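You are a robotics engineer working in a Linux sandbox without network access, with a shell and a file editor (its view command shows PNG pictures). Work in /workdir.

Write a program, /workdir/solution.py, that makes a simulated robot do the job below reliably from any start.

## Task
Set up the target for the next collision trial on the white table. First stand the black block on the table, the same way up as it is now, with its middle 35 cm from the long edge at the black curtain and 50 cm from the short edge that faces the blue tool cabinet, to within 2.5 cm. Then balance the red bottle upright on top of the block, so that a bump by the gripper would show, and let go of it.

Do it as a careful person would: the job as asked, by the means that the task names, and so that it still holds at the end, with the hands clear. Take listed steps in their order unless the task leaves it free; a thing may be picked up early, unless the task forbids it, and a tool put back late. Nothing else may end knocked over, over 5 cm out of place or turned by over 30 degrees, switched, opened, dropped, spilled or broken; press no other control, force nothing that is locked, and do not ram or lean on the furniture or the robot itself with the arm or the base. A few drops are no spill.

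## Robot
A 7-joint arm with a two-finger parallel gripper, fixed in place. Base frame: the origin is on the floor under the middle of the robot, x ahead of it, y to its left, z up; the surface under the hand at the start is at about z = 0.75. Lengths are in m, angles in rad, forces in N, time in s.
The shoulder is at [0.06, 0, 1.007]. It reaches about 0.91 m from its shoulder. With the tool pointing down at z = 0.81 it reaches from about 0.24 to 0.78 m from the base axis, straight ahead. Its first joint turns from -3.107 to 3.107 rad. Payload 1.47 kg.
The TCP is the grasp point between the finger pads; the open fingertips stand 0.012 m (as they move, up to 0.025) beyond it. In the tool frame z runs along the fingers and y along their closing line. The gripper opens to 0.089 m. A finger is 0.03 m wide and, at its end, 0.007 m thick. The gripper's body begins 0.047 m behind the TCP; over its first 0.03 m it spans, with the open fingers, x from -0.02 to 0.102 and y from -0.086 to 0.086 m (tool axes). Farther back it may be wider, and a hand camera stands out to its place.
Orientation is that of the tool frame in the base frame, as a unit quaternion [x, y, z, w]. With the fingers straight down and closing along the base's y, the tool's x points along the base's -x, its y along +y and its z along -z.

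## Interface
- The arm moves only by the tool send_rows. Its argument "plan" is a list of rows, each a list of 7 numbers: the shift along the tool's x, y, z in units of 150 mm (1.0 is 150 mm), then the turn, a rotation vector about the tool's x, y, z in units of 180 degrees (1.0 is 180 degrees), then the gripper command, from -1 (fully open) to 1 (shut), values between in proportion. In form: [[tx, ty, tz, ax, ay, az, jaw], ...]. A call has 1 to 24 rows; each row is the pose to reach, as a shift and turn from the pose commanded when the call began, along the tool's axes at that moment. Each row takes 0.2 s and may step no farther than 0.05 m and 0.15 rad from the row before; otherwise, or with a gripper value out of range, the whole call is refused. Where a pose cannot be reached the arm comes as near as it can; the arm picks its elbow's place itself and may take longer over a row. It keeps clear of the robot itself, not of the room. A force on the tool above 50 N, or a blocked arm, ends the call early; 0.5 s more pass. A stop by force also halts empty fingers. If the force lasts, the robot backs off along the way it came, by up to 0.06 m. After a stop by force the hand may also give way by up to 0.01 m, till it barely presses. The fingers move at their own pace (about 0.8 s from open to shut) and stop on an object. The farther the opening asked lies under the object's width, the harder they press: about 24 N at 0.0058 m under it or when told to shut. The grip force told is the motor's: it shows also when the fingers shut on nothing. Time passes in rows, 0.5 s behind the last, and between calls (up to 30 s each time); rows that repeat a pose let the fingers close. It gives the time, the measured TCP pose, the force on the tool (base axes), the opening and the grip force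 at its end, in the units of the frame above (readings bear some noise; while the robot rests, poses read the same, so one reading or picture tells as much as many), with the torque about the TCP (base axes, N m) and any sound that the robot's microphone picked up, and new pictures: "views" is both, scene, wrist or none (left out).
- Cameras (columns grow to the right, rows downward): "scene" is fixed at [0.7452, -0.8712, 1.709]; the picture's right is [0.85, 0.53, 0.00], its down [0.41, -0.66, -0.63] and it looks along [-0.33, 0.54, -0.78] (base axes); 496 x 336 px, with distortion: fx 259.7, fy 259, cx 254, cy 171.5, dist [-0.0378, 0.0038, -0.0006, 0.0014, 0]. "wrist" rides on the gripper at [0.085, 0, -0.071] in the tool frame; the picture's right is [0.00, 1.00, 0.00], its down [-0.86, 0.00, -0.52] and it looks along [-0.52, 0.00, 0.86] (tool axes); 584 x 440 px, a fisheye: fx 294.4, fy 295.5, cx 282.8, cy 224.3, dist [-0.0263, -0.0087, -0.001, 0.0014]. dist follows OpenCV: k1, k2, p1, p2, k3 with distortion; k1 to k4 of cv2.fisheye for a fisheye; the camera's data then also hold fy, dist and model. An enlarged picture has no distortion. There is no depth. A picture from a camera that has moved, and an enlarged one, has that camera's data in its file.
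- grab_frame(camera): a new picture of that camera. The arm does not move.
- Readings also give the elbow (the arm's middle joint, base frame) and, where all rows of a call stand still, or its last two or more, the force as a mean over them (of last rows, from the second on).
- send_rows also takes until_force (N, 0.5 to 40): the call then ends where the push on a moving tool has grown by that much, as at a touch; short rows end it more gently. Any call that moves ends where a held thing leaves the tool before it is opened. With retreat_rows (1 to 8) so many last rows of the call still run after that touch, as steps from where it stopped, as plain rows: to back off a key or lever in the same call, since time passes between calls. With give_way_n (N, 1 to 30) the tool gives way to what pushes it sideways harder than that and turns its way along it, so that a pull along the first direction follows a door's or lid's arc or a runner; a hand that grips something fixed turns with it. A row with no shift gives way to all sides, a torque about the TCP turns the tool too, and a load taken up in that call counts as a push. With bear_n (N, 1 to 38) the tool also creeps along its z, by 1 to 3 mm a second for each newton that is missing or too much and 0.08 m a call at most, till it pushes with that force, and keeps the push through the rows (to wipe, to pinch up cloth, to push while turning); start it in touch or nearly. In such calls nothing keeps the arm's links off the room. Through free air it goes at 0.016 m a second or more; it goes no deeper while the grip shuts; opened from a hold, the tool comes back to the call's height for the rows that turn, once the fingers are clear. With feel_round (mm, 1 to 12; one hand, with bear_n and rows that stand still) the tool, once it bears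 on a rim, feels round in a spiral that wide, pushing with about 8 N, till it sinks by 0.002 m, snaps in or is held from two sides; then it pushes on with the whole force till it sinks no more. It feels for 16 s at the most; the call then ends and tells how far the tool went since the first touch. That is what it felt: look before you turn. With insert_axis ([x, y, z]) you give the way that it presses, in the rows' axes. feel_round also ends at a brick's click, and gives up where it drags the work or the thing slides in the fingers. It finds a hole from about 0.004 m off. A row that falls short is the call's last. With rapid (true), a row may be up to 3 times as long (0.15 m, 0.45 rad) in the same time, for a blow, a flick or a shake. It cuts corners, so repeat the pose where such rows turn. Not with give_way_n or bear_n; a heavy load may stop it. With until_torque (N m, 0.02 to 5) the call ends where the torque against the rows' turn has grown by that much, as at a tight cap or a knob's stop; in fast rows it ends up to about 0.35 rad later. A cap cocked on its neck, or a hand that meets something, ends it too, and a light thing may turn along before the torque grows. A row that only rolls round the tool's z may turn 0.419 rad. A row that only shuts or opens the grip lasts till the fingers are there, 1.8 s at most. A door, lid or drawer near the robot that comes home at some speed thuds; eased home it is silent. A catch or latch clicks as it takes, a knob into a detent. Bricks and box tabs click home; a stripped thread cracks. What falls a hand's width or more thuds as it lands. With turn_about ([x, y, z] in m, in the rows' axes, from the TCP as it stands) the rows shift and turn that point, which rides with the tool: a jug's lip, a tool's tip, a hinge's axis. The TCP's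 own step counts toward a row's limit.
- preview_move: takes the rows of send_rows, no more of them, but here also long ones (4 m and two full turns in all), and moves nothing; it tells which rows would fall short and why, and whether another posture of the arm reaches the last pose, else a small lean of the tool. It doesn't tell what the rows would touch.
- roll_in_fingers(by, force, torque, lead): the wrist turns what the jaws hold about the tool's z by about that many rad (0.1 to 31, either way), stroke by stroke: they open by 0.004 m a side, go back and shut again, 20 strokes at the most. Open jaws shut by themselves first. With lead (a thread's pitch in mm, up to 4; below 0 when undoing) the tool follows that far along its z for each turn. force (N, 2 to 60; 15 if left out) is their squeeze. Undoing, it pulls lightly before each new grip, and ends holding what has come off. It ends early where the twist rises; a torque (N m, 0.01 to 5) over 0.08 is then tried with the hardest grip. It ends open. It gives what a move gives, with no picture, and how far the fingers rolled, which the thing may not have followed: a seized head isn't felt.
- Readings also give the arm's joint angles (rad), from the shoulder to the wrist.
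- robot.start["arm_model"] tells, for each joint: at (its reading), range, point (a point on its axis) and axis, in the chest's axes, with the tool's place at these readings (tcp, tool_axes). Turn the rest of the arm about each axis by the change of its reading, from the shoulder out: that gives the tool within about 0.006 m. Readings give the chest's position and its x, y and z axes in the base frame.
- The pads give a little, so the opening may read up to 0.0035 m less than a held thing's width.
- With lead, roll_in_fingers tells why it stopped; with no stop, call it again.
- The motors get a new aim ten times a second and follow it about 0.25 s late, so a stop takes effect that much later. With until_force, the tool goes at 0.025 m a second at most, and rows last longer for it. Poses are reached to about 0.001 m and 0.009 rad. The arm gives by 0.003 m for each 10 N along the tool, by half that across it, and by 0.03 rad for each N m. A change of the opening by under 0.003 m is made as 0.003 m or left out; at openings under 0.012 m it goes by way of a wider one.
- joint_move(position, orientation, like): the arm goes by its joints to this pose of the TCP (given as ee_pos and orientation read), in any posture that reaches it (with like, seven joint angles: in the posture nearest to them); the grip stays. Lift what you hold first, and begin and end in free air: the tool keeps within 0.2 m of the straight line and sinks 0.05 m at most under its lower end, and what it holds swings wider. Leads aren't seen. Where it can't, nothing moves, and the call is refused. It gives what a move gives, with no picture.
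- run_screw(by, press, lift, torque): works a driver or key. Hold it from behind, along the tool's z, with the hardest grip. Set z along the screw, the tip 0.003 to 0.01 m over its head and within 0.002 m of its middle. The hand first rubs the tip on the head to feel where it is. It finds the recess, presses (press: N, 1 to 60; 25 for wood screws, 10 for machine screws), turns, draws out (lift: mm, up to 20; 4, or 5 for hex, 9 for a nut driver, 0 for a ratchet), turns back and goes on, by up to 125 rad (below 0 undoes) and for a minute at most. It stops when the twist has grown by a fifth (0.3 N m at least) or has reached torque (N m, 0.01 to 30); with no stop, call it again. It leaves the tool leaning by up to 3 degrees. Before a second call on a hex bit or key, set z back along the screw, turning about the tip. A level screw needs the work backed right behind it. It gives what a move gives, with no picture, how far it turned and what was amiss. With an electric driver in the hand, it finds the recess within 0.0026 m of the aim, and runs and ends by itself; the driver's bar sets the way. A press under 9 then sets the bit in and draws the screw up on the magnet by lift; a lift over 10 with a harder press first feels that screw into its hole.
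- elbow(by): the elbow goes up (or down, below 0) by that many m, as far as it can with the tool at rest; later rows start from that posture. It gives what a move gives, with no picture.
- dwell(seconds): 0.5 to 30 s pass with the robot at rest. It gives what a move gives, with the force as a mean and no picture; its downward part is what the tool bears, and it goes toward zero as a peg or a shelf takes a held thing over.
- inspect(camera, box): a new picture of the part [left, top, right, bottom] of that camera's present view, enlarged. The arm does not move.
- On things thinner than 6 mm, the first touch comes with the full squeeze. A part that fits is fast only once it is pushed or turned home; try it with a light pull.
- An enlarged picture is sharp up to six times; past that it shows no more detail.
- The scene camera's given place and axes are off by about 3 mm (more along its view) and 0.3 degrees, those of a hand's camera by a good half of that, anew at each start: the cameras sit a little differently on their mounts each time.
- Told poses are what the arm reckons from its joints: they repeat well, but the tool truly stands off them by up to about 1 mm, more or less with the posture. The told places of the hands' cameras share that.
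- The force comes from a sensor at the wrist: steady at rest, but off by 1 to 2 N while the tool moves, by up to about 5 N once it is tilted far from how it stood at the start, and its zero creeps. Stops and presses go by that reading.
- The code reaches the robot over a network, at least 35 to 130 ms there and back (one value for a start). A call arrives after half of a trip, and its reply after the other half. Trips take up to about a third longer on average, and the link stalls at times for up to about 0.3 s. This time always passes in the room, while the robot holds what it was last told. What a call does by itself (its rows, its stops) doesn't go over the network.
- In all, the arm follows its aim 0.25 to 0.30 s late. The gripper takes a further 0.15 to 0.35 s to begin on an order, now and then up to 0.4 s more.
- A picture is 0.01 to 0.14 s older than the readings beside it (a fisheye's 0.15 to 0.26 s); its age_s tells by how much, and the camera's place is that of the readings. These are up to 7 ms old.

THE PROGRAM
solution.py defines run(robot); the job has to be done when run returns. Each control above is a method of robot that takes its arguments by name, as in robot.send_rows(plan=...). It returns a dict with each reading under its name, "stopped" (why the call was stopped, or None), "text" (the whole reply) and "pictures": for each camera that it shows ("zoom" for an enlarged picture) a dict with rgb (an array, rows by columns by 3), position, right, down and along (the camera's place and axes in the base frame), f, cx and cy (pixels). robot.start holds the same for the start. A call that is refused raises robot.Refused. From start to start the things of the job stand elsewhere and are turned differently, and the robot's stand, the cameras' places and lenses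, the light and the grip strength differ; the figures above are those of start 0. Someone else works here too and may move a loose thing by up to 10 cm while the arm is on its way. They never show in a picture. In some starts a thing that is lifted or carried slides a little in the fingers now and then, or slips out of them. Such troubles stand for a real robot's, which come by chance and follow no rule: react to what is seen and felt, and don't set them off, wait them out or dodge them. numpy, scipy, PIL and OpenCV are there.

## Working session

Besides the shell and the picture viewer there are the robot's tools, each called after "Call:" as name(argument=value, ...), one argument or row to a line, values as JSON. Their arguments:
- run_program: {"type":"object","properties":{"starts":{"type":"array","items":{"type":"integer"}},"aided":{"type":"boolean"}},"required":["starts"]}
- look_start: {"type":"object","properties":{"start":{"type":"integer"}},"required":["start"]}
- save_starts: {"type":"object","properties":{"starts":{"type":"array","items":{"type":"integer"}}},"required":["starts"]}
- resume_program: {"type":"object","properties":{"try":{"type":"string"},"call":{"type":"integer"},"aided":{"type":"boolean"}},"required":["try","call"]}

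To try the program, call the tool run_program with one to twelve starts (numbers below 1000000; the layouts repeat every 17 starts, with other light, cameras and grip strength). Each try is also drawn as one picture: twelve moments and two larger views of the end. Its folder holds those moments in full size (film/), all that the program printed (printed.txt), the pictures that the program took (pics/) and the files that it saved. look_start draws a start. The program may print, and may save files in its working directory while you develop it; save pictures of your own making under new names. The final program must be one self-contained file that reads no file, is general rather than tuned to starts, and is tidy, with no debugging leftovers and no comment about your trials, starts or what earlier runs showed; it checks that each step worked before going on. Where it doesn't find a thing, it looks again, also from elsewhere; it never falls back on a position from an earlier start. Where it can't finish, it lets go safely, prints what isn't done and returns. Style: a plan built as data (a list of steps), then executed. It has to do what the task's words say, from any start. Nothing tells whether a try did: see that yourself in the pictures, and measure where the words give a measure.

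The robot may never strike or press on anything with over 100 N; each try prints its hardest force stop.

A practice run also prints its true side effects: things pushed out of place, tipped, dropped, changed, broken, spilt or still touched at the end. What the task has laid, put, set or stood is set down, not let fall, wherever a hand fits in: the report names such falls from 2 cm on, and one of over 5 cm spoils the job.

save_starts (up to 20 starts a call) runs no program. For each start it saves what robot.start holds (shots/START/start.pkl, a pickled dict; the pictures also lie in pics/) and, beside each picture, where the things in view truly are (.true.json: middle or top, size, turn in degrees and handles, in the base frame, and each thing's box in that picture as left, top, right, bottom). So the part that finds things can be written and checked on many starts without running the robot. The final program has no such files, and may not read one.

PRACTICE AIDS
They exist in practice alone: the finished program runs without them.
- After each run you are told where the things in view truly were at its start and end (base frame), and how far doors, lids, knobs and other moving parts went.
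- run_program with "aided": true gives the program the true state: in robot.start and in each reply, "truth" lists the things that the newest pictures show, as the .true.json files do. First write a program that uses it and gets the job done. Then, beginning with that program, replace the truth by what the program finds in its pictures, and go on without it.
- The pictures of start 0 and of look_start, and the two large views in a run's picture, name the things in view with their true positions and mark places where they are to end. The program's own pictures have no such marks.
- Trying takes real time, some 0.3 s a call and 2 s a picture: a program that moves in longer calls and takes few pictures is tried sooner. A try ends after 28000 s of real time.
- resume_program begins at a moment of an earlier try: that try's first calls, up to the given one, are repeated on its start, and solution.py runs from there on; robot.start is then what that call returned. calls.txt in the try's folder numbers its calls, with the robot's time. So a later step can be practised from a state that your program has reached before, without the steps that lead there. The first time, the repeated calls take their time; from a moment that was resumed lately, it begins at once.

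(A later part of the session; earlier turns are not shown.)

```bash
cd /workdir; cat src/g_job.py; cat devtail.py; cat dev.py
```

```text
# ---------------------------------------------------------------------------- grasps

@dataclass(frozen=True)
class Grasp:
    """The tool's pose on a thing, the thing's width there and the opening to come in with."""
    tool: Frame
    width: float
    opening: float


def block_grasps(block):
    """Grasps from above across the standing block's narrow side, with their costs."""
    top = block.origin[2] + BLOCK_SIZE[2] / 2
    for flip, pitch, roll, along, depth, play in itertools.product(
            (0, np.pi), (0, 0.25, -0.25, 0.45, -0.45, 0.6, -0.6, 0.75, -0.75), (0, 0.12, -0.12, 0.24, -0.24),
            (0, 0.015, -0.015), (0.024, 0.016, 0.009), (0.03, 0.018)):
        heading = heading_of(block.axes[:, 0]) + flip
        tool = tool_frame(at_height(block.origin + along * level(heading), top - depth), heading, roll, pitch)
        cost = 0.6 * abs(pitch) + 3 * abs(roll) + 8 * abs(along) + 10 * (0.024 - depth) + 5 * (0.03 - play)
        yield cost, Grasp(tool, BLOCK_SIZE[1], BLOCK_SIZE[1] + play)


def cap_grasps(bottle, preferred):
    """Grasps from above on the standing bottle's cap, with their costs."""
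    cap = bottle.place(UP * (BOTTLE_HEIGHT - 0.014))
    for change, pitch in itertools.product(np.arange(-6, 6) * np.pi / 6, (0, 0.2, 0.4, 0.6, -0.3)):
        yield 0.1 * abs(change) + abs(pitch), Grasp(tool_frame(cap, preferred + change, 0, pitch), CAP_WIDTH, 0.075)


# ---------------------------------------------------------------------------- the job

class Job:
    """What is known of the table and the things on it, and the actions that the plan is made of."""

    def __init__(self, robot):
        self.arm = Arm(robot)
        self.table = None
        self.mark = None
        self.things = {}
        self.obstacle_views = []
        self.held = None
        self.grip = None
        self.held_width = None

    # Looking.

    def lookouts(self, table):
        """Poses from which the hand's camera sees the table's middle, its ends and the room beyond them."""
        inward = table.yaw + np.pi / 2 * (int(table.beyond(SHOULDER).argmax()) + 2)
        for swing, roll, reach in ((0.7, 0.45, 0.42), (0, 0, 0.42), (-0.7, -0.45, 0.42),
                                   (-0.7, 0, 0.52), (0, 0, 0.52), (0.7, 0, 0.52)):
            position = at_height(SHOULDER + reach * level(inward + swing), TRAVEL_Z + 0.02)
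            yield within_reach(tool_frame(position, inward, roll, 0.15 if reach < 0.5 else 0.5))

    def survey(self):
        """Measure the table's edges, work out the mark and find the things."""
        views = [self.arm.scene_view(), self.arm.wrist_view()]
        problem = None
        for number, pose in enumerate(self.lookouts(fit_table(views)), 1):
            self.travel(pose)
            views.append(self.arm.wrist_view())
            if number < 3:
                continue
            try:
                self.measure_mark(views)
                break
            except Trouble as trouble:
                problem = trouble
        else:
            raise problem
        for name in SHAPES:
            sightings = [search(name, views[2:], self.table)] + [search(name, [view], self.table) for view in views]
            sightings = [sighting for sighting in sightings if convincing(name, sighting)]
            if sightings:
                self.things[name] = sightings[0].frame
        self.obstacle_views = views[2:5]
        for name in ("block", "bottle"):
            if name not in self.things:
                self.hunt(name)

    def measure_mark(self, views):
        table = fit_table(views)
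        curtain, cabinet = name_edges(views, table)
        if min(table.support[[curtain, cabinet]]) < 0.1:
            raise Trouble("too little is seen of the two edges to measure from")
        self.table = table
        self.mark = (table.normal(curtain) * (table.offsets[curtain] - FROM_CURTAIN_EDGE)
                     + table.normal(cabinet) * (table.offsets[cabinet] - FROM_CABINET_EDGE) + UP * TABLE_Z)

    def sight(self, name, view):
        """Find a resting thing in this view, first where it was and then anywhere; None if it is not seen."""
        near = refit(name, [view], self.table, self.things[name]) if name in self.things else None
        if convincing(name, near) and near.match > 0.93:
            return near
        sightings = [sighting for sighting in (near, search(name, [view], self.table)) if convincing(name, sighting)]
        return max(sightings, key=lambda sighting: sighting.merit, default=None)

    def look(self, target=None):
        """Take a picture from the hand and bring the things in it up to date; tell whether the target is in it."""
        view = self.arm.wrist_view()
        self.follow_obstacle(view)
        found = False
        for name in ("block", "bottle"):
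            if name == self.held:
                self.check_grip(view)
                continue
            sighting = self.sight(name, view)
            if sighting and (name == target or sighting.seen > 0.55 and sighting.match > 0.9
                             and (name not in self.things
                                  or flat_distance(sighting.frame.origin, self.things[name].origin) > 0.02)):
                self.things[name] = sighting.frame
                found |= name == target
        return found

    def follow_obstacle(self, view):
        """Sharpen the obstacle's place with this view, or find it anew if it is no longer there."""
        if "obstacle" in self.things:
            frame = self.things["obstacle"]
            there = judge("obstacle", patches_round("obstacle", [view], self.table, frame), frame)
            if there.match > 0.68 and there.seen > 0.3:
                self.obstacle_views = self.obstacle_views[-3:] + [view]
                self.things["obstacle"] = refit("obstacle", self.obstacle_views, self.table, frame).frame
                return
        elsewhere = search("obstacle", [view], self.table)
        if convincing("obstacle", elsewhere) and elsewhere.seen > 0.55:
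            self.things["obstacle"], self.obstacle_views = elsewhere.frame, [view]

    def hunt(self, name):
        """Look for a thing all over the table."""
        self.things.pop(name, None)
        self.rise()
        if self.look(name):
            return
        sighting = self.sight(name, self.arm.scene_view())
        if sighting:
            self.things[name] = sighting.frame
            return
        for pose in self.lookouts(self.table):
            self.travel(pose)
            if self.look(name):
                return
        raise Trouble(f"the {name} is not to be seen on the table")

    def check_grip(self, view=None):
        """Make sure that the load is still held and, given a picture, measure how it sits."""
        name = self.held
        if abs(self.arm.opening - self.held_width) > 0.008:
            raise Trouble(f"the {name} is no longer held: the fingers are {self.arm.opening * 1000:.0f} mm apart")
        if view is not None:
            sighting = refit_held(name, view, self.table, view.tool @ self.grip)
            if sighting.match < 0.8 or sighting.seen < 0.15:
                raise Trouble(f"the picture does not show the {name} as it should sit in the fingers")
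            self.grip = view.tool.inverse() @ sighting.frame

    # Moving.

    def others(self, name):
        return {other: frame for other, frame in self.things.items() if other != name}

    def rise(self):
        tool = self.arm.tool
        if tool.origin[2] < TRAVEL_Z - 0.02:
            clear = tool.shifted(UP * 0.05) if tool.axes[2, 2] < -0.98 else backed_off(tool, 0.05)
            self.arm.move(within_reach(clear), within_reach(Frame(at_height(clear.origin, TRAVEL_Z), tool.axes)))

    def travel(self, pose):
        """Take the empty hand to a pose: straight if that is short and clear, else over the top of everything."""
        distance, angle = span(self.arm.tool, pose)
        if distance < 0.15 and angle < 0.6 and all(clearance(tool, self.arm.opening, self.things) > 0.02
                                                   for tool in sampled([self.arm.tool, pose])):
            self.arm.move(pose)
            return
        self.rise()
        if pose.origin[2] >= TRAVEL_Z:
            self.arm.swing_to(pose)
        else:
            self.arm.swing_to(within_reach(Frame(at_height(pose.origin, TRAVEL_Z), pose.axes)))
            self.arm.move(pose)

    def choose_grasp(self, name):
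        thing, others = self.things[name], self.others(name)
        if thing.tilt > 0.5:
            raise Trouble(f"the {name} has fallen over")
        options = block_grasps(thing) if name == "block" else cap_grasps(thing, self.bottle_heading())

        def trouble_with(grasp):
            cost = strain(grasp.tool) + strain(grasp.tool.shifted(UP * CARRY_CLEARANCE))
            if np.isinf(cost) or clearance(grasp.tool, grasp.opening, {name: thing}) < 0.004:
                return np.inf
            gap = min(clearance(backed_off(grasp.tool, back), grasp.opening, others) for back in (0, 0.03, 0.08))
            return np.inf if gap < 0.002 else cost + 1.5 * crowding(gap, 0.025)

        grasp = cheapest(options, trouble_with)
        if grasp is None:
            raise Trouble(f"no grasp on the {name} is both in reach and clear of the other things")
        return grasp

    def bottle_heading(self):
        """The heading that makes the fingers close across the block's narrow side, with the camera outward."""
        block = self.things["block"]
        outward = azimuth(block.origin)
        return outward + wrap(heading_of(block.axes[:, 0]) - outward, np.pi)

    def pick(self, name):
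        """Come down on a thing, looking again at each stage, then grip and lift it."""
        if name not in self.things:
            self.hunt(name)
        for _ in range(5):
            expected = self.things[name]
            self.travel(within_reach(backed_off(self.choose_grasp(name).tool, 0.16 if name == "block" else 0.11)))
            if not self.look(name):
                self.hunt(name)
            elif self.still_at(name, expected, 0.025):
                break
        else:
            raise Trouble(f"the {name} was not found twice in the same place")

        grasp = self.choose_grasp(name)
        in_tool = grasp.tool.inverse() @ self.things[name]
        self.arm.open_to(grasp.opening)
        self.arm.move(within_reach(backed_off(grasp.tool, 0.07)))
        expected = self.things[name]
        if not self.look(name) or not self.still_at(name, expected, 0.012):
            raise Trouble(f"the {name} is not where it was a moment ago")
        expected = self.things[name]
        target = expected @ in_tool.inverse()
        self.arm.move(backed_off(target, 0.055))
        if self.arm.feel_toward(target, force=6) and not self.arm.is_at(target):
            raise Trouble(f"the hand met something on its way down to the {name}")
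        around = refit(name, [self.arm.wrist_view()], self.table, expected)
        if around.match < 0.75 or flat_distance(around.frame.origin, expected.origin) > 0.012:
            raise Trouble(f"the {name} is not between the fingers")

        self.arm.open_to(0.0)
        self.held, self.held_width = name, grasp.width
        self.grip = self.arm.tool.inverse() @ self.things.pop(name)
        self.check_grip()
        self.arm.move(self.arm.tool.shifted(UP * CARRY_CLEARANCE), speed=0.07)
        self.check_grip()

    def still_at(self, name, expected, slack):
        now = self.things[name]
        return flat_distance(now.origin, expected.origin) < slack and abs(now.tilt - expected.tilt) < 0.5

    @property
    def load(self):
        return self.grip.place(SHAPES[self.held].skin)

    def tool_for(self, base, heading):
        """The tool pose, at about this heading, that has the load upright with its underside's middle at base."""
        axis = self.arm.tool.axes @ self.grip.axes[:, 2]
        swing = np.cross(axis, UP)
        axes = turn(unit(swing + 1e-12), np.arctan2(np.linalg.norm(swing), axis[2])) @ self.arm.tool.axes
        axes = turn(UP, heading - pose_numbers(Frame(base, axes))[3]) @ axes
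        underside = self.grip.place(-UP * BLOCK_SIZE[2] / 2 if self.held == "block" else np.zeros(3))
        return Frame(base - axes @ underside, axes)

    def choose_heading(self, bases, preferred):
        """A heading with which the load can be held upright at each of these places."""
        def trouble_with(heading):
            tools = [self.tool_for(base, heading) for base in bases]
            gap = min(clearance(tool, min(FULL_OPENING, self.held_width + 0.03), self.others("block"), self.load)
                      for tool in tools)
            return np.inf if gap < 0.008 else sum(map(strain, tools)) + 2 * crowding(gap)

        heading = cheapest([(0.1 * abs(change), preferred + change) for change in np.arange(-12, 12) * np.pi / 12],
                           trouble_with)
        if heading is None:
            raise Trouble(f"there is no room or no reach to set the {self.held} down in its place")
        return heading

    def carry(self, goal):
        """Carry the load to a tool pose in short stretches, looking after each."""
        for _ in range(12):
            route = plan_carry(self.arm.tool, goal, self.held_width, self.load, self.things, self.table)
            if route is None:
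                raise Trouble(f"no clear way to carry the {self.held}")
            distance = span(self.arm.tool, route[0])[0]
            if distance > 0.3:
                route = between(self.arm.tool, route[0], [1 / np.ceil(distance / 0.3)]) + route
            self.arm.move(route[0], speed=0.12)
            self.look()
            if len(route) == 1:
                return
        raise Trouble(f"the way for the {self.held} did not come to an end")

    def set_down(self, base, heading):
        """Lower the load till it touches, let go gently and back away."""
        name = self.held
        self.arm.move(self.tool_for(base + UP * 0.008, heading), speed=0.05)
        self.check_grip()
        resting = self.tool_for(base, heading)
        for _ in range(3):
            touched = self.arm.feel_toward(resting.shifted(-UP * 0.012), force=3, step=0.002)
            self.check_grip()
            if not touched:
                self.arm.move(resting.shifted(UP * 0.02), speed=0.05)
                raise Trouble(f"nothing was felt under the {name}")
            if self.arm.tool.origin[2] < resting.origin[2] + 0.005:
                break
        if self.arm.tool.origin[2] > resting.origin[2] + 0.02:
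            raise Trouble(f"the {name} met something above its place")
        self.let_go()

    def let_go(self):
        """Loosen the fingers so that the load settles between them, then open and draw back."""
        name, frame = self.held, self.arm.tool @ self.grip
        self.held = None
        self.things[name] = Frame(at_height(frame.origin, 0), turn(UP, heading_of(frame.axes[:, 0]))) @ stances(name)[0]
        self.arm.open_to(self.held_width + 0.006)
        self.arm.wait(0.5)
        self.arm.open_to(self.held_width + 0.03)
        self.arm.move(within_reach(backed_off(self.arm.tool, 0.07)), speed=0.08)

    # The steps of the task.

    def place_block(self):
        heading = self.choose_heading([self.mark, self.mark + UP * CARRY_CLEARANCE], pose_numbers(self.arm.tool)[3])
        self.carry(self.tool_for(self.mark + UP * CARRY_CLEARANCE, heading))
        self.set_down(self.mark, heading)

    def block_error(self):
        return flat_distance(self.things["block"].origin, self.mark)

    def check_block(self):
        block = self.things["block"]
        self.travel(within_reach(tool_frame(block.origin + UP * 0.2, self.bottle_heading())))
        if not self.look("block"):
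            raise Trouble("the block is not seen at its mark")
        if self.things["block"].tilt > 0.5 or self.block_error() > TOLERANCE / 2:
            raise Trouble(f"the block is {self.block_error() * 1000:.0f} mm off its mark or not standing")

    def block_top(self):
        return self.things["block"].origin + UP * BLOCK_SIZE[2] / 2

    def bring_bottle(self):
        """Carry the bottle to the side of the block and make sure that the block is still on its mark."""
        top = self.block_top()
        heading = self.choose_heading([top, top + UP * 0.02], self.bottle_heading())
        here = self.arm.tool.origin
        spots = [at_height(top + 0.12 * level(heading + angle), TABLE_Z + CARRY_CLEARANCE)
                 for angle in (np.pi / 2, -np.pi / 2, 2.1, -2.1, 1.0, -1.0)]

        def trouble_with(spot):
            tool = self.tool_for(spot, heading)
            gap = clearance(tool, self.held_width, self.things, self.load)
            return np.inf if gap < 0.015 else strain(tool) + strain(tool.shifted(UP * 0.065)) + crowding(gap)

        spot = cheapest([(flat_distance(here, spot) + 0.1 * (n > 1), spot) for n, spot in enumerate(spots)], trouble_with)
        if spot is None:
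            raise Trouble("there is no room beside the block")
        self.carry(self.tool_for(spot, heading))
        if not self.look("block") or self.things["block"].tilt > 0.5 or self.block_error() > 0.7 * TOLERANCE:
            raise Trouble("the block is no longer seen on its mark", "pick up the block")

    def place_bottle(self):
        heading = pose_numbers(self.arm.tool)[3]
        over = self.tool_for(self.block_top() + UP * 0.018, heading)
        self.arm.move(Frame(at_height(self.arm.tool.origin, over.origin[2]), over.axes), over, speed=0.1)
        self.check_grip(self.arm.wrist_view())
        self.set_down(self.block_top(), heading)
        self.things["bottle"] = Frame(self.block_top(), np.eye(3))

    def check_target(self):
        """Take the hand well clear, wait, and look whether the bottle stands on the block."""
        self.arm.move(within_reach(self.arm.tool.shifted(UP * 0.05)), speed=0.1)
        self.arm.wait(1.5)
        view = self.arm.wrist_view()
        bottle = refit("bottle", [view], self.table, Frame(self.block_top(), np.eye(3)))
        if bottle.match < 0.9 or bottle.seen < 0.5 or flat_distance(bottle.frame.origin, self.block_top()) > 0.02:
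            self.things.pop("bottle", None)
            raise Trouble("the bottle is not seen standing on the block")
        print(f"Done: the block stands {self.block_error() * 1000:.0f} mm from its mark, the bottle "
              f"{flat_distance(bottle.frame.origin, self.block_top()) * 1000:.0f} mm from the block's middle.")

    def make_safe(self):
        """Empty the hand without dropping anything and draw it back."""
        self.arm.wait(1.0)
        if self.held and abs(self.arm.opening - self.held_width) < 0.008:
            below = at_height((self.arm.tool @ self.grip).origin, TABLE_Z)
            self.set_down(below, pose_numbers(self.arm.tool)[3])
        elif self.held:
            name, frame = self.held, self.arm.tool @ self.grip
            self.held = None
            self.things[name] = Frame(at_height(frame.origin, 0), turn(UP, heading_of(frame.axes[:, 0]))) @ stances(name)[0]
            self.arm.move(within_reach(backed_off(self.arm.tool, 0.08)), speed=0.1)
        else:
            self.arm.move(within_reach(backed_off(self.arm.tool, 0.06)), speed=0.1)
        self.arm.open_to(FULL_OPENING)


def convincing(name, sighting):
    return sighting is not None and sighting.seen > 0.3 and sighting.match > (0.75 if name == "obstacle" else 0.82)


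# ---------------------------------------------------------------------------- the plan

@dataclass(frozen=True)
class Step:
    """A named action with its arguments, and the step to go back to if it fails."""
    name: str
    action: object
    arguments: tuple = ()
    back_to: str = ""


PLAN = [
    Step("survey the table", Job.survey),
    Step("pick up the block", Job.pick, ("block",)),
    Step("stand the block on its mark", Job.place_block, back_to="pick up the block"),
    Step("check the block", Job.check_block, back_to="pick up the block"),
    Step("pick up the bottle", Job.pick, ("bottle",)),
    Step("bring the bottle to the block", Job.bring_bottle, back_to="pick up the bottle"),
    Step("balance the bottle on the block", Job.place_bottle, back_to="pick up the bottle"),
    Step("check the target", Job.check_target, back_to="check the block"),
]
MAX_FAILURES = 4


def run(robot):
    job = Job(robot)
    names = [step.name for step in PLAN]
    failures = dict.fromkeys(names, 0)
    index = 0
    while index < len(PLAN):
        step = PLAN[index]
        try:
            step.action(job, *step.arguments)
            index += 1
        except (Trouble, robot.Refused) as trouble:
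            print(f"Could not {step.name}: {trouble.args[0]}.")
            failures[step.name] += 1
            job.make_safe()
            index = names.index(trouble.args[1] if len(trouble.args) > 1 else step.back_to or step.name)
            if failures[step.name] >= MAX_FAILURES:
                print("Not done: " + "; ".join(names[index:]) + ".")
                return


# ---- development instrumentation (not part of the final program)
import pickle as _pk
_run = run
def run(robot):
    n=[0]; T={}
    def P(x): return np.round(np.asarray(x,float),3).tolist()
    def wrapcall(nm):
        f=getattr(robot,nm)
        def g(**k):
            o=f(**k); n[0]+=1
            for t in (o.get('truth') or []): T[t['name']]=t
            if 'ee_pos' in o:
                last[0]={a:b for a,b in o.items() if a not in('pictures','truth')}
                extra=[l for l in o['text'].split('\n') if not l.startswith(('time','ee_pos','orient','force','mean f','wrist_t','width','finger_f','joint','elbow','chest'))]
                log.write(f"  #{n[0]} t{o['time']} {nm} {len(k.get('plan',[]))} {o['ee_pos']} w{o['width']} F{o['force']} q{np.round(o['joint angles'],1).tolist()} el{o['elbow'][2]} {' '.join(extra)[:160]}\n")
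            if o.get('pictures'):
                _pk.dump({'pictures':o['pictures'],'state':last[0],'all':dict(T)},open(f'p{n[0]:03d}.pkl','wb')); log.write(f"  #{n[0]} picture {list(o['pictures'])}\n")
            log.flush(); return o
        return g
    class R:
        start=robot.start; Refused=robot.Refused
    last=[{a:b for a,b in robot.start.items() if a not in('pictures','truth')}]; log=open('log.txt','w'); r=R()
    for nm in 'send_rows grab_frame inspect joint_move dwell elbow preview_move'.split(): setattr(r,nm,wrapcall(nm))
    G=globals()
    def spy(nm):
        f=G[nm]
        def g(name,*a):
            s=f(name,*a)
            if name!='obstacle' or nm=='search':
                t=T.get({'block':'block','bottle':'drink bottle','obstacle':'cardboard obstacle'}[name])
                if s and (s.seen>0.12): log.write(f"      {nm} {name} {P(middle_of(name,s.frame))} h{np.degrees(heading_of(s.frame.axes[:,0])):.0f} tilt{np.degrees(s.frame.tilt):.1f} m{s.match:.2f} s{s.seen:.2f}"+(f" TRUE {t['centre']} tilt{t.get('tilt')}" if t else '')+"\n")
            return s
        G[nm]=g
    if not G.get('_spied'):
        for nm in ('refit','refit_held','search'): spy(nm)
    op=print
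    def pr(*a): op(f"[{last[0].get('time')}]",*a); log.write('>> '+' '.join(map(str,a))+'\n')
    G['print']=pr
    mm=Job.measure_mark
    def m2(self,views):
        mm(self,views); log.write(f"MARK {P(self.mark)} sup {P(self.table.support)} blue {[round(seen_beyond(views,self.table,k,lambda v:v.blueness>0.22),3) for k in range(4)]}\n")
    Job.measure_mark=m2
    if 'DEVHOOK' in G: return G['DEVHOOK'](r,log)
    _run(r)
import pickle,glob,json,numpy as np,cv2,types,sys,os
from scipy.spatial.transform import Rotation
src=''.join(open(f).read() for f in sorted(glob.glob('/workdir/src/*.py')))
S=types.ModuleType('S'); sys.modules['S']=S; exec(compile(src,'all','exec'),S.__dict__)
def tool(st): return S.Frame(np.array(st['ee_pos']),Rotation.from_quat(st['orientation']).as_matrix())
def load(path):
    o=pickle.load(open(path,'rb')); k,p=list(o['pictures'].items())[0]
    v=S.View(p,tool(o['state']),o['state']['width']) if k=='wrist' else S.View(p)
    v.truth=o['all']; v.name=path; return v
def start(i):
    d=pickle.load(open(f'/workdir/shots/{i}/start.pkl','rb')); T={}
    for c in ['scene','wrist']:
        for t in json.load(open(f'/workdir/shots/{i}/pics/000_{c}.true.json'))['things']: T[t['name']]=t
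    vs=[S.View(d['pictures']['scene']),S.View(d['pictures']['wrist'],tool(d),d['width'])]
    for v,c in zip(vs,'sw'): v.truth=T; v.name=f'{i}{c}'
    return vs
IDS=sorted(int(p.split('/')[-1]) for p in glob.glob('/workdir/shots/*'))
def corner(T):
    tb=T['white table']; a=np.radians(tb['yaw']-90); return np.array(tb['top'])+S.turn(S.UP,a)@[-0.285,0.6,0],a
def mont(ims,n=4,w=440,h=332,name='/workdir/m.png'):
    out=[]
    for im in ims:
        if im.ndim==2: im=np.dstack([im]*3)
        im=np.clip(im,0,255).astype(np.uint8)[:,:,::-1]; k=min(w/im.shape[1],h/im.shape[0]); im=cv2.resize(im,None,fx=k,fy=k,interpolation=cv2.INTER_AREA if k<1 else cv2.INTER_LINEAR)
        c=np.zeros((h+2,w+2,3),np.uint8); c[:im.shape[0],:im.shape[1]]=im; out.append(c)
    while len(out)%n: out.append(out[0]*0)
    cv2.imwrite(name,np.vstack([np.hstack(out[i:i+n]) for i in range(0,len(out),n)]))
def truetable(T):
    c,a=corner(T); t=S.Table(a,np.zeros(4),np.ones(4))
    return S.Table(a,np.array([t.normal(k)@c for k in range(4)])+[0.8,0,0,1.2],np.ones(4))
def trueframe(T,n):
    t=T[{'block':'block','bottle':'drink bottle','obstacle':'cardboard obstacle'}[n]]; c=np.array(t['centre'])
    if n=='block': return S.Frame(c,S.turn(S.UP,np.radians(t['yaw']-90)))
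    return S.Frame(S.at_height(c,t['foot_top_z'][0]),S.turn(S.UP,np.radians(t['yaw'])))
def draw(v,n,fr,im=None,k=1,col=(0,255,0)):
    im=cv2.resize(v.rgb,None,fx=k,fy=k) if im is None else im
    m=np.zeros(im.shape[:2],np.uint8)
    for part in S.SHAPES[n].parts:
        P=fr.place(part)
        if len(P)==8: b=np.linspace(0,1,6)[:,None,None,None]; P=(P[:,None]*b+P*(1-b)).reshape(-1,3)
        px=v.project(P); px=px[px[:,0]>-999]
        if len(px)>2: cv2.fillConvexPoly(m,cv2.convexHull(np.rint((px+.5)*k-.5).astype(np.int32)),1)
    cv2.drawContours(im,cv2.findContours(m,0,1)[0],-1,col,1); return im
```

```bash
cd /workdir; ls runs; ls runs/007* | head -30; for d in runs/007*/*1 ; do echo $d; done; 
```

```text
002_start8
004_start0
005_start12
005_start14
005_start2
005_start7
005_start8
006_start5
006_start8
007_start1
007_start11
007_start12
007_start13
007_start2
007_start27
007_start3
007_start4
007_start6
007_start7
007_start8
007_start9
runs/007_start1:
calls.txt
film
film.png
log.txt
p001.pkl
p002.pkl
p005.pkl
p008.pkl
p011.pkl
p015.pkl
p018.pkl
p021.pkl
p025.pkl
p027.pkl
p029.pkl
p037.pkl
p042.pkl
p045.pkl
p048.pkl
p052.pkl
p060.pkl
p065.pkl
p068.pkl
p071.pkl
p075.pkl
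p077.pkl
p078.pkl
p080.pkl
p089.pkl
runs/007*/*1
```

```bash
cd /workdir; for s in 1 3 4 2; do echo == $s; sed -n '/MARK/,$p' runs/007_start$s/log.txt | cut -c1-210 | sed -n 8,48p; done
```

```text
== 1
      search bottle [0.311, 0.329, 0.869] h0 tilt0.0 m0.98 s0.94 TRUE [0.313, 0.334, 0.867] tilt0
      search bottle [0.313, 0.333, 0.869] h0 tilt0.0 m0.95 s0.86 TRUE [0.313, 0.334, 0.867] tilt0
      search bottle [0.315, 0.333, 0.869] h0 tilt0.0 m0.98 s0.87 TRUE [0.313, 0.334, 0.867] tilt0
      search bottle [0.318, 0.331, 0.869] h0 tilt0.0 m0.99 s0.95 TRUE [0.313, 0.334, 0.867] tilt0
      search obstacle [0.382, 0.039, 0.75] h91 tilt0.0 m0.87 s0.60 TRUE [0.381, 0.04, 0.85] tilt0
      search obstacle [0.38, 0.03, 0.75] h88 tilt0.0 m0.73 s0.44 TRUE [0.381, 0.04, 0.85] tilt0
      search obstacle [0.377, 0.041, 0.75] h92 tilt0.0 m0.88 s0.65 TRUE [0.381, 0.04, 0.85] tilt0
      search obstacle [0.379, 0.036, 0.75] h88 tilt0.0 m0.88 s0.49 TRUE [0.381, 0.04, 0.85] tilt0
      search obstacle [0.38, 0.038, 0.75] h91 tilt0.0 m0.84 s0.61 TRUE [0.381, 0.04, 0.85] tilt0
      search obstacle [0.381, 0.044, 0.75] h93 tilt0.0 m0.94 s0.43 TRUE [0.381, 0.04, 0.85] tilt0
  #12 t18.8 joint_move 0 [0.3319, -0.481, 1.1494] w0.0889 F[0.1, 0.0, -0.1] q[-1.0, 0.4, -0.0, 1.0, 0.0, 1.7, -1.1] el1.2631 
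  #13 t20.0 send_rows 3 [0.3324, -0.4799, 1.1502] w0.0889 F[0.1, 0.3, 0.1] q[-1.0, 0.4, -0.0, 1.0, 0.0, 1.7, -1.1] el1.2631 
  #14 t22.1 send_rows 8 [0.332, -0.4809, 0.9624] w0.0889 F[0.3, 0.1, 0.3] q[-1.0, 0.3, -0.0, 1.7, 0.0, 1.2, -1.1] el1.2739 
  #15 picture ['wrist']
      refit block [0.332, -0.483, 0.788] h2 tilt0.0 m0.98 s0.79 TRUE [0.33, -0.482, 0.788] tilt0
  #16 t23.6 send_rows 1 [0.3321, -0.4807, 0.9623] w0.0808 F[0.2, 0.1, 0.2] q[-1.0, 0.3, -0.0, 1.7, 0.0, 1.2, -1.1] el1.2739 
  #17 t25.4 send_rows 6 [0.331, -0.4832, 0.8716] w0.0808 F[-0.2, -0.2, 0.2] q[-1.0, 0.4, -0.0, 1.8, 0.0, 0.9, -1.1] el1.2601 
  #18 picture ['wrist']
      refit block [0.332, -0.483, 0.788] h2 tilt0.0 m0.97 s0.72 TRUE [0.33, -0.482, 0.788] tilt0
  #19 t26.9 send_rows 3 [0.3324, -0.4827, 0.8576] w0.0808 F[-0.1, 0.0, 0.2] q[-1.0, 0.4, -0.0, 1.8, 0.0, 0.9, -1.1] el1.2561 
  #20 t29.8 send_rows 12 [0.3332, -0.4832, 0.8011] w0.0808 F[-0.1, 0.1, 0.0] q[-1.0, 0.5, -0.0, 1.9, 0.0, 0.8, -1.1] el1.2402 
  #21 picture ['wrist']
      refit block [0.333, -0.483, 0.788] h2 tilt0.0 m0.98 s0.66 TRUE [0.33, -0.482, 0.788] tilt0
  #22 t32.0 send_rows 1 [0.3322, -0.4838, 0.8014] w0.0508 F[0.5, -0.1, 0.1] q[-1.0, 0.5, -0.0, 1.9, 0.0, 0.8, -1.1] el1.2402 
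  #23 t33.8 send_rows 6 [0.3325, -0.4837, 0.8372] w0.0508 F[0.0, 0.1, -2.7] q[-1.0, 0.4, -0.0, 1.9, 0.0, 0.8, -1.1] el1.251 
  #24 t36.9 send_rows 10 [0.4308, -0.3675, 0.8361] w0.0508 F[0.0, 0.5, -2.5] q[-0.8, 0.3, 0.0, 2.0, 0.0, 0.8, -0.8] el1.266 
  #25 picture ['wrist']
      refit_held block [0.431, -0.368, 0.82] h2 tilt1.6 m0.99 s0.66 TRUE [0.428, -0.367, 0.822] tilt0
  #26 t40.9 send_rows 15 [0.5795, -0.1339, 0.8389] w0.0522 F[-0.4, -2.0, 2.9] q[-0.4, 0.4, 0.2, 1.9, -0.1, 0.8, -0.2] el1.2611 
  #27 picture ['wrist']
      refit_held block [0.565, -0.136, 0.786] h2 tilt1.5 m0.93 s0.91 TRUE [0.564, -0.141, 0.793] tilt16
  #28 t44.5 send_rows 13 [0.6064, 0.1006, 0.8393] w0.0522 F[-0.6, -3.9, 6.1] q[-0.1, 0.4, 0.3, 1.9, -0.2, 0.9, 0.3] el1.2501 
  #29 picture ['wrist']
      refit_held block [0.592, 0.099, 0.786] h2 tilt1.5 m0.93 s0.91 TRUE [0.591, 0.093, 0.793] tilt16
  #30 t46.3 send_rows 5 [0.616, 0.1052, 0.8444] w0.0522 F[-0.4, 0.4, -2.6] q[-0.1, 0.4, 0.3, 1.8, -0.2, 0.8, 0.2] el1.2491 
  #31 t48.0 send_rows 8 [0.6181, 0.1045, 0.8396] w0.0522 F[0.2, 0.1, -1.9] q[-0.1, 0.5, 0.3, 1.8, -0.2, 0.8, 0.3] el1.2461 stopped in row 6: the force on the tool changed by as much as was asked; the commanded 
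  #32 t49.1 send_rows 1 [0.6168, 0.1042, 0.8399] w0.0567 F[0.0, -0.8, 0.7] q[-0.1, 0.5, 0.3, 1.8, -0.2, 0.8, 0.3] el1.247 
  #33 t50.2 dwell 0 [0.6167, 0.1043, 0.8397] w0.0567 F[0.2, -0.9, 0.8] q[-0.1, 0.5, 0.3, 1.8, -0.2, 0.8, 0.3] el1.247 
  #34 t51.6 send_rows 1 [0.6165, 0.1047, 0.8395] w0.0808 F[0.0, -0.1, 0.3] q[-0.1, 0.5, 0.3, 1.8, -0.2, 0.8, 0.3] el1.247 
  #35 t53.8 send_rows 8 [0.6153, 0.1041, 0.9093] w0.0808 F[-0.2, -0.1, -0.3] q[-0.1, 0.4, 0.3, 1.8, -0.1, 1.0, 0.2] el1.2641 
  #36 t55.3 send_rows 5 [0.6043, 0.1035, 0.9882] w0.0808 F[0.1, -0.5, 0.0] q[-0.1, 0.3, 0.3, 1.6, -0.1, 1.2, 0.2] el1.2749 
== 3
      search bottle [0.422, 0.46, 0.869] h0 tilt0.0 m0.96 s0.91 TRUE [0.423, 0.446, 0.867] tilt0
      search bottle [0.421, 0.447, 0.869] h0 tilt0.0 m0.99 s0.32 TRUE [0.423, 0.446, 0.867] tilt0
      search bottle [0.425, 0.444, 0.869] h0 tilt0.0 m0.96 s0.85 TRUE [0.423, 0.446, 0.867] tilt0
      search bottle [0.426, 0.443, 0.869] h0 tilt0.0 m0.99 s0.93 TRUE [0.423, 0.446, 0.867] tilt0
      search obstacle [0.329, -0.16, 0.75] h91 tilt0.0 m0.82 s0.63 TRUE [0.331, -0.159, 0.85] tilt0
      search obstacle [0.322, -0.152, 0.75] h98 tilt0.0 m0.79 s0.59 TRUE [0.331, -0.159, 0.85] tilt0
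      search obstacle [0.327, -0.156, 0.75] h89 tilt0.0 m0.90 s0.76 TRUE [0.331, -0.159, 0.85] tilt0
      search obstacle [0.343, -0.167, 0.75] h97 tilt0.0 m0.87 s0.21 TRUE [0.331, -0.159, 0.85] tilt0
      search obstacle [0.327, -0.158, 0.75] h90 tilt0.0 m0.76 s0.39 TRUE [0.331, -0.159, 0.85] tilt0
      search obstacle [0.33, -0.159, 0.75] h91 tilt0.0 m0.84 s0.62 TRUE [0.331, -0.159, 0.85] tilt0
  #12 t16.8 joint_move 0 [0.4199, -0.4164, 1.1494] w0.0887 F[-0.2, -0.3, 0.0] q[-0.8, 0.3, -0.1, 1.1, 0.0, 1.7, -0.9] el1.2652 
  #13 t18.0 send_rows 3 [0.4202, -0.416, 1.1508] w0.0887 F[-0.1, -0.4, 0.0] q[-0.8, 0.3, -0.1, 1.1, 0.0, 1.7, -0.9] el1.2651 
  #14 t20.3 send_rows 8 [0.4184, -0.4156, 0.9621] w0.0887 F[0.0, -0.1, -0.1] q[-0.8, 0.3, -0.0, 1.7, 0.0, 1.2, -0.9] el1.2759 
  #15 picture ['wrist']
      refit block [0.421, -0.419, 0.788] h1 tilt0.0 m0.97 s0.93 TRUE [0.419, -0.419, 0.788] tilt0
  #16 t21.9 send_rows 1 [0.4186, -0.4156, 0.9622] w0.0809 F[-0.1, -0.2, -0.1] q[-0.8, 0.3, -0.0, 1.7, 0.0, 1.2, -0.9] el1.275 
  #17 t23.7 send_rows 6 [0.4215, -0.4186, 0.8716] w0.0809 F[0.0, -0.1, -0.2] q[-0.8, 0.4, -0.0, 1.8, 0.0, 0.9, -0.9] el1.2599 
  #18 picture ['wrist']
      search obstacle [0.333, -0.158, 0.75] h91 tilt0.0 m0.99 s0.21 TRUE [0.331, -0.159, 0.85] tilt0
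      refit block [0.421, -0.419, 0.788] h1 tilt0.0 m0.95 s0.93 TRUE [0.419, -0.419, 0.788] tilt0
  #19 t25.2 send_rows 3 [0.4206, -0.4197, 0.8572] w0.0809 F[-0.1, -0.4, 0.0] q[-0.8, 0.4, -0.0, 1.9, 0.0, 0.9, -0.9] el1.2581 
  #20 t28.2 send_rows 12 [0.4214, -0.4196, 0.8017] w0.0809 F[-0.1, -0.1, -0.1] q[-0.8, 0.5, -0.0, 1.9, 0.0, 0.8, -0.9] el1.2411 
  #21 picture ['wrist']
      refit block [0.421, -0.419, 0.788] h0 tilt0.0 m0.98 s0.77 TRUE [0.419, -0.419, 0.788] tilt0
  #22 t30.5 send_rows 1 [0.4212, -0.4192, 0.802] w0.0508 F[0.0, -0.6, 0.1] q[-0.8, 0.5, -0.0, 1.9, 0.0, 0.8, -0.9] el1.2411 
  #23 t32.3 send_rows 6 [0.4211, -0.4192, 0.8367] w0.0508 F[-0.2, -0.4, -2.9] q[-0.8, 0.4, -0.0, 1.9, 0.0, 0.8, -0.9] el1.2521 
  #24 t34.4 send_rows 6 [0.4882, -0.4244, 0.8368] w0.0508 F[-0.2, -0.2, -2.7] q[-0.8, 0.6, -0.0, 1.6, 0.0, 0.9, -0.8] el1.2228 
  #25 picture ['wrist']
      refit_held block [0.487, -0.426, 0.818] h1 tilt1.9 m0.99 s0.69 TRUE [0.486, -0.424, 0.822] tilt0
  #26 t38.6 send_rows 13 [0.5212, -0.1867, 0.8393] w0.0508 F[2.1, -0.3, 2.2] q[-0.4, 0.3, 0.1, 2.1, -0.0, 0.8, -0.4] el1.276 
  #27 picture ['wrist']
      refit_held block [0.518, -0.188, 0.785] h1 tilt1.8 m0.98 s0.95 TRUE [0.517, -0.189, 0.789] tilt4
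  #28 t42.2 send_rows 13 [0.5554, 0.0468, 0.8393] w0.0508 F[-0.9, -5.3, 8.6] q[-0.1, 0.3, 0.3, 2.1, -0.1, 0.8, 0.2] el1.2762 
  #29 picture ['wrist']
      refit_held block [0.552, 0.045, 0.785] h1 tilt1.8 m0.98 s0.96 TRUE [0.551, 0.044, 0.79] tilt5
  #30 t44.2 send_rows 5 [0.5554, 0.056, 0.8453] w0.0508 F[-0.2, -0.1, -2.9] q[-0.1, 0.2, 0.3, 2.1, -0.1, 0.8, 0.2] el1.279 
  #31 t45.8 send_rows 8 [0.5564, 0.0538, 0.8406] w0.0508 F[-0.1, -0.2, -2.6] q[-0.1, 0.3, 0.3, 2.1, -0.1, 0.7, 0.2] el1.2771 stopped in row 5: the force on the tool changed by as much as was asked; the commande
  #32 t47.0 send_rows 1 [0.5566, 0.0536, 0.841] w0.0567 F[0.5, -1.3, 0.9] q[-0.1, 0.3, 0.3, 2.1, -0.1, 0.7, 0.2] el1.2771 
  #33 t48.1 dwell 0 [0.5565, 0.0536, 0.8409] w0.0567 F[0.3, -1.3, 1.0] q[-0.1, 0.3, 0.3, 2.1, -0.1, 0.7, 0.2] el1.2771 
  #34 t49.3 send_rows 1 [0.5561, 0.0542, 0.8406] w0.0809 F[0.0, -0.3, 0.0] q[-0.1, 0.3, 0.3, 2.1, -0.1, 0.7, 0.2] el1.2771 
  #35 t51.5 send_rows 8 [0.5538, 0.0544, 0.9108] w0.0809 F[0.0, -0.2, -0.1] q[-0.2, 0.1, 0.3, 2.1, -0.0, 0.9, 0.1] el1.2901 
== 4
      search bottle [0.603, -0.082, 0.869] h0 tilt0.0 m0.95 s0.83 TRUE [0.606, -0.079, 0.867] tilt0
      search bottle [0.605, -0.081, 0.869] h0 tilt0.0 m0.82 s0.53 TRUE [0.606, -0.079, 0.867] tilt0
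      search bottle [0.607, -0.079, 0.869] h0 tilt0.0 m0.97 s0.90 TRUE [0.606, -0.079, 0.867] tilt0
      search obstacle [0.2, -0.338, 0.75] h45 tilt0.0 m0.85 s0.76 TRUE [0.197, -0.342, 0.85] tilt0
      search obstacle [0.198, -0.336, 0.75] h44 tilt0.0 m0.90 s0.79 TRUE [0.197, -0.342, 0.85] tilt0
      search obstacle [0.187, -0.352, 0.75] h46 tilt0.0 m0.92 s0.20 TRUE [0.197, -0.342, 0.85] tilt0
      search obstacle [0.197, -0.339, 0.75] h44 tilt0.0 m0.80 s0.48 TRUE [0.197, -0.342, 0.85] tilt0
      search obstacle [0.203, -0.337, 0.75] h47 tilt0.0 m0.91 s0.75 TRUE [0.197, -0.342, 0.85] tilt0
  #13 t17.8 joint_move 0 [0.0171, -0.5469, 1.1499] w0.0889 F[0.0, -0.1, -0.1] q[-1.7, 0.3, 0.1, 1.1, -0.0, 1.7, -0.9] el1.2661 
  #14 t19.0 send_rows 3 [0.0177, -0.5477, 1.1502] w0.0889 F[-0.1, 0.2, -0.1] q[-1.7, 0.3, 0.1, 1.1, -0.0, 1.7, -0.9] el1.267 
  #15 t21.1 send_rows 8 [0.0184, -0.546, 0.9618] w0.0889 F[-0.1, 0.1, 0.0] q[-1.7, 0.3, 0.0, 1.7, -0.0, 1.2, -0.9] el1.276 
  #16 picture ['wrist']
      refit block [0.016, -0.55, 0.788] h137 tilt0.0 m0.98 s0.94 TRUE [0.016, -0.549, 0.788] tilt0
  #17 t22.7 send_rows 1 [0.0176, -0.5466, 0.9622] w0.0809 F[-0.1, 0.0, -0.1] q[-1.7, 0.3, 0.0, 1.7, -0.0, 1.2, -0.9] el1.276 
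  #18 t24.5 send_rows 6 [0.0163, -0.5487, 0.8721] w0.0809 F[0.0, -0.1, -0.2] q[-1.7, 0.4, 0.1, 1.8, -0.0, 0.9, -0.9] el1.2612 
  #19 picture ['wrist']
      refit block [0.016, -0.55, 0.788] h137 tilt0.0 m0.97 s0.96 TRUE [0.016, -0.549, 0.788] tilt0
  #20 t26.0 send_rows 3 [0.016, -0.55, 0.8569] w0.0809 F[-0.1, 0.1, 0.0] q[-1.7, 0.4, 0.0, 1.9, -0.0, 0.9, -0.9] el1.258 
  #21 t28.7 send_rows 11 [0.0164, -0.5504, 0.8018] w0.0809 F[0.0, 0.0, 0.0] q[-1.7, 0.5, 0.0, 1.9, -0.0, 0.8, -0.9] el1.2419 
  #22 picture ['wrist']
      refit block [0.016, -0.551, 0.788] h138 tilt0.0 m0.98 s0.78 TRUE [0.016, -0.549, 0.788] tilt0
  #23 t30.8 send_rows 1 [0.016, -0.5505, 0.8018] w0.0507 F[0.1, 0.1, 0.0] q[-1.7, 0.5, 0.0, 1.9, -0.0, 0.8, -0.9] el1.2419 
  #24 t32.6 send_rows 6 [0.0165, -0.5506, 0.8369] w0.0507 F[0.0, 0.0, -2.7] q[-1.7, 0.4, 0.0, 1.9, -0.0, 0.8, -0.9] el1.2531 
  #25 t35.2 send_rows 9 [0.1206, -0.6498, 0.837] w0.0507 F[0.1, 0.2, -1.8] q[-1.5, 0.8, 0.1, 1.3, -0.1, 1.1, -0.7] el1.184 
  #26 picture ['wrist']
      refit_held block [0.103, -0.633, 0.787] h137 tilt0.0 m0.99 s0.86 TRUE [0.103, -0.632, 0.788] tilt0
  #27 t37.4 send_rows 6 [0.1711, -0.6399, 0.8366] w0.0507 F[-0.4, -0.2, -1.5] q[-1.5, 0.7, 0.1, 1.3, -0.1, 1.0, -0.6] el1.186 
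  #28 picture ['wrist']
      refit_held block [0.153, -0.623, 0.786] h137 tilt0.0 m0.99 s0.88 TRUE [0.153, -0.622, 0.788] tilt0
  #29 t40.8 send_rows 12 [0.3179, -0.5155, 0.8372] w0.0507 F[0.0, 0.0, -2.6] q[-1.2, 0.5, 0.1, 1.8, -0.1, 0.9, -0.3] el1.24 
  #30 picture ['wrist']
      refit_held block [0.3, -0.499, 0.787] h137 tilt0.0 m0.99 s0.87 TRUE [0.3, -0.497, 0.788] tilt0
  #31 t44.0 send_rows 12 [0.4645, -0.3905, 0.8372] w0.0507 F[0.0, 0.1, -2.8] q[-1.0, 0.5, 0.2, 1.8, -0.1, 0.9, 0.1] el1.247 
  #32 picture ['wrist']
      refit_held block [0.446, -0.373, 0.786] h137 tilt0.1 m0.99 s0.88 TRUE [0.446, -0.372, 0.788] tilt0
      refit bottle [0.607, -0.08, 0.869] h0 tilt0.0 m0.99 s0.24 TRUE [0.606, -0.079, 0.867] tilt0
  #33 t46.6 send_rows 6 [0.4823, -0.4062, 0.8504] w0.0 F[0.3, 0.3, 0.1] q[-0.9, 0.5, 0.2, 1.7, -0.1, 0.9, 0.1] el1.2371 stopped in row 6: the held thing left the tool; the commanded pose is now the measured one
>> Could not stand the block on its mark: the move ended early (stopped in row 6: the held thing left the tool; the commanded pose is now the measured one).
  #34 t48.2 dwell 0 [0.4827, -0.407, 0.8515] w0.0 F[0.1, 0.0, 0.0] q[-0.9, 0.5, 0.2, 1.7, -0.1, 0.9, 0.1] el1.2371 
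  #35 t50.1 send_rows 7 [0.4824, -0.4067, 0.9314] w0.0 F[0.1, 0.1, 0.0] q[-0.9, 0.4, 0.2, 1.6, -0.1, 1.1, 0.1] el1.2531 
  #36 t51.9 send_rows 1 [0.4825, -0.4067, 0.9314] w0.0889 F[0.1, 0.2, -0.1] q[-0.9, 0.4, 0.2, 1.6, -0.1, 1.1, 0.1] el1.2531 
== 2
      search bottle [0.518, 0.008, 0.869] h0 tilt0.0 m0.99 s0.95 TRUE [0.518, 0.011, 0.867] tilt0
      search bottle [0.518, 0.012, 0.869] h0 tilt0.0 m0.98 s0.83 TRUE [0.518, 0.011, 0.867] tilt0
      search bottle [0.52, 0.012, 0.869] h0 tilt0.0 m1.00 s0.95 TRUE [0.518, 0.011, 0.867] tilt0
      search obstacle [0.306, -0.202, 0.75] h47 tilt0.0 m0.86 s0.59 TRUE [0.305, -0.206, 0.85] tilt0
      search obstacle [0.305, -0.219, 0.75] h47 tilt0.0 m0.77 s0.47 TRUE [0.305, -0.206, 0.85] tilt0
      search obstacle [0.304, -0.205, 0.75] h46 tilt0.0 m0.92 s0.73 TRUE [0.305, -0.206, 0.85] tilt0
      search obstacle [0.298, -0.205, 0.75] h43 tilt0.0 m0.88 s0.49 TRUE [0.305, -0.206, 0.85] tilt0
      search obstacle [0.304, -0.201, 0.75] h47 tilt0.0 m0.84 s0.58 TRUE [0.305, -0.206, 0.85] tilt0
      search obstacle [0.309, -0.199, 0.75] h47 tilt0.0 m0.93 s0.43 TRUE [0.305, -0.206, 0.85] tilt0
  #12 t15.9 joint_move 0 [0.0829, -0.4078, 1.1497] w0.0889 F[0.1, -0.1, -0.3] q[-1.5, -0.2, -0.0, 1.7, -0.0, 1.6, -0.8] el1.305 
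  #13 t17.1 send_rows 3 [0.0828, -0.4078, 1.1502] w0.0889 F[0.0, -0.1, -0.2] q[-1.5, -0.2, -0.1, 1.7, -0.0, 1.6, -0.8] el1.305 
  #14 t19.3 send_rows 8 [0.0818, -0.4082, 0.9618] w0.0889 F[0.0, 0.1, 0.0] q[-1.4, -0.2, -0.1, 2.3, -0.0, 1.1, -0.7] el1.3049 
  #15 picture ['wrist']
      refit block [0.082, -0.41, 0.788] h137 tilt0.0 m0.99 s0.62 TRUE [0.082, -0.41, 0.788] tilt0
  #16 t20.9 send_rows 1 [0.0819, -0.4082, 0.9619] w0.0809 F[-0.2, 0.0, 0.0] q[-1.4, -0.2, -0.1, 2.3, -0.0, 1.1, -0.7] el1.3049 
  #17 t22.8 send_rows 6 [0.0834, -0.4093, 0.8724] w0.0809 F[0.0, 0.3, -0.1] q[-1.4, -0.1, -0.1, 2.4, -0.0, 0.8, -0.8] el1.303 
  #18 picture ['wrist']
      refit block [0.083, -0.41, 0.788] h137 tilt0.0 m0.97 s0.59 TRUE [0.082, -0.41, 0.788] tilt0
  #19 t24.3 send_rows 3 [0.0827, -0.4102, 0.8567] w0.0809 F[0.1, 0.3, 0.0] q[-1.4, -0.0, -0.1, 2.4, -0.0, 0.7, -0.7] el1.3011 
  #20 t27.1 send_rows 11 [0.083, -0.4108, 0.8022] w0.0809 F[0.0, -0.1, 0.1] q[-1.4, 0.1, -0.1, 2.5, 0.0, 0.6, -0.8] el1.2929 
  #21 picture ['wrist']
      refit block [0.084, -0.411, 0.788] h137 tilt0.0 m0.98 s0.57 TRUE [0.082, -0.41, 0.788] tilt0
  #22 t29.4 send_rows 1 [0.0828, -0.4108, 0.8025] w0.0507 F[0.1, 0.3, 0.0] q[-1.4, 0.1, -0.1, 2.5, 0.0, 0.6, -0.8] el1.2929 
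  #23 t31.2 send_rows 6 [0.0831, -0.4105, 0.8374] w0.0507 F[0.2, 0.0, -2.7] q[-1.4, 0.0, -0.1, 2.4, 0.0, 0.7, -0.8] el1.2992 
  #24 t34.5 send_rows 12 [0.2495, -0.5192, 0.8368] w0.0507 F[0.2, 0.1, -2.9] q[-1.3, 0.4, 0.0, 1.9, -0.0, 0.8, -0.4] el1.2521 
  #25 picture ['wrist']
      refit_held block [0.251, -0.52, 0.822] h137 tilt3.1 m0.99 s0.66 TRUE [0.249, -0.518, 0.822] tilt0
  #26 t37.5 send_rows 10 [0.3926, -0.453, 0.838] w0.0507 F[0.0, 0.0, -3.0] q[-1.0, 0.5, 0.1, 1.8, -0.1, 0.9, -0.1] el1.248 
  #27 picture ['wrist']
      refit_held block [0.394, -0.453, 0.823] h137 tilt3.1 m0.99 s0.65 TRUE [0.392, -0.452, 0.823] tilt0
      refit bottle [0.521, 0.018, 0.869] h0 tilt0.0 m0.99 s0.31 TRUE [0.518, 0.011, 0.867] tilt0
  #28 t40.5 send_rows 10 [0.5349, -0.3875, 0.8369] w0.0507 F[-0.1, 0.1, -2.8] q[-0.8, 0.6, 0.2, 1.6, -0.1, 1.0, 0.1] el1.2149 
  #29 picture ['wrist']
      refit_held block [0.536, -0.388, 0.822] h137 tilt3.1 m0.99 s0.66 TRUE [0.534, -0.386, 0.822] tilt0
  #30 t42.5 send_rows 6 [0.5339, -0.3867, 0.8112] w0.0507 F[0.2, 0.0, -2.8] q[-0.8, 0.6, 0.1, 1.7, -0.1, 0.8, 0.2] el1.2151 
  #31 t44.4 send_rows 11 [0.5343, -0.3864, 0.8048] w0.0507 F[-0.4, -0.1, -1.7] q[-0.8, 0.6, 0.1, 1.7, -0.1, 0.8, 0.2] el1.213 stopped in row 6: the force on the tool changed by as much as was asked; the command
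  #32 t45.6 send_rows 1 [0.5344, -0.3865, 0.805] w0.0572 F[0.0, 0.1, -0.2] q[-0.8, 0.6, 0.1, 1.7, -0.1, 0.8, 0.2] el1.213 
  #33 t46.6 dwell 0 [0.5344, -0.3864, 0.8048] w0.0572 F[0.0, 0.1, 0.0] q[-0.8, 0.6, 0.1, 1.7, -0.1, 0.8, 0.2] el1.213 
  #34 t48.1 send_rows 1 [0.5344, -0.3864, 0.8048] w0.0811 F[0.2, 0.2, 0.0] q[-0.8, 0.6, 0.1, 1.7, -0.1, 0.8, 0.2] el1.213 
  #35 t50.3 send_rows 8 [0.5318, -0.384, 0.8752] w0.0811 F[-0.1, 0.3, -0.2] q[-0.8, 0.5, 0.2, 1.6, -0.1, 1.0, 0.1] el1.236 
  #36 t52.1 send_rows 6 [0.5358, -0.3867, 0.9875] w0.0811 F[-0.1, 0.1, -0.1] q[-0.8, 0.5, 0.1, 1.3, -0.1, 1.3, 0.1] el1.24 
```

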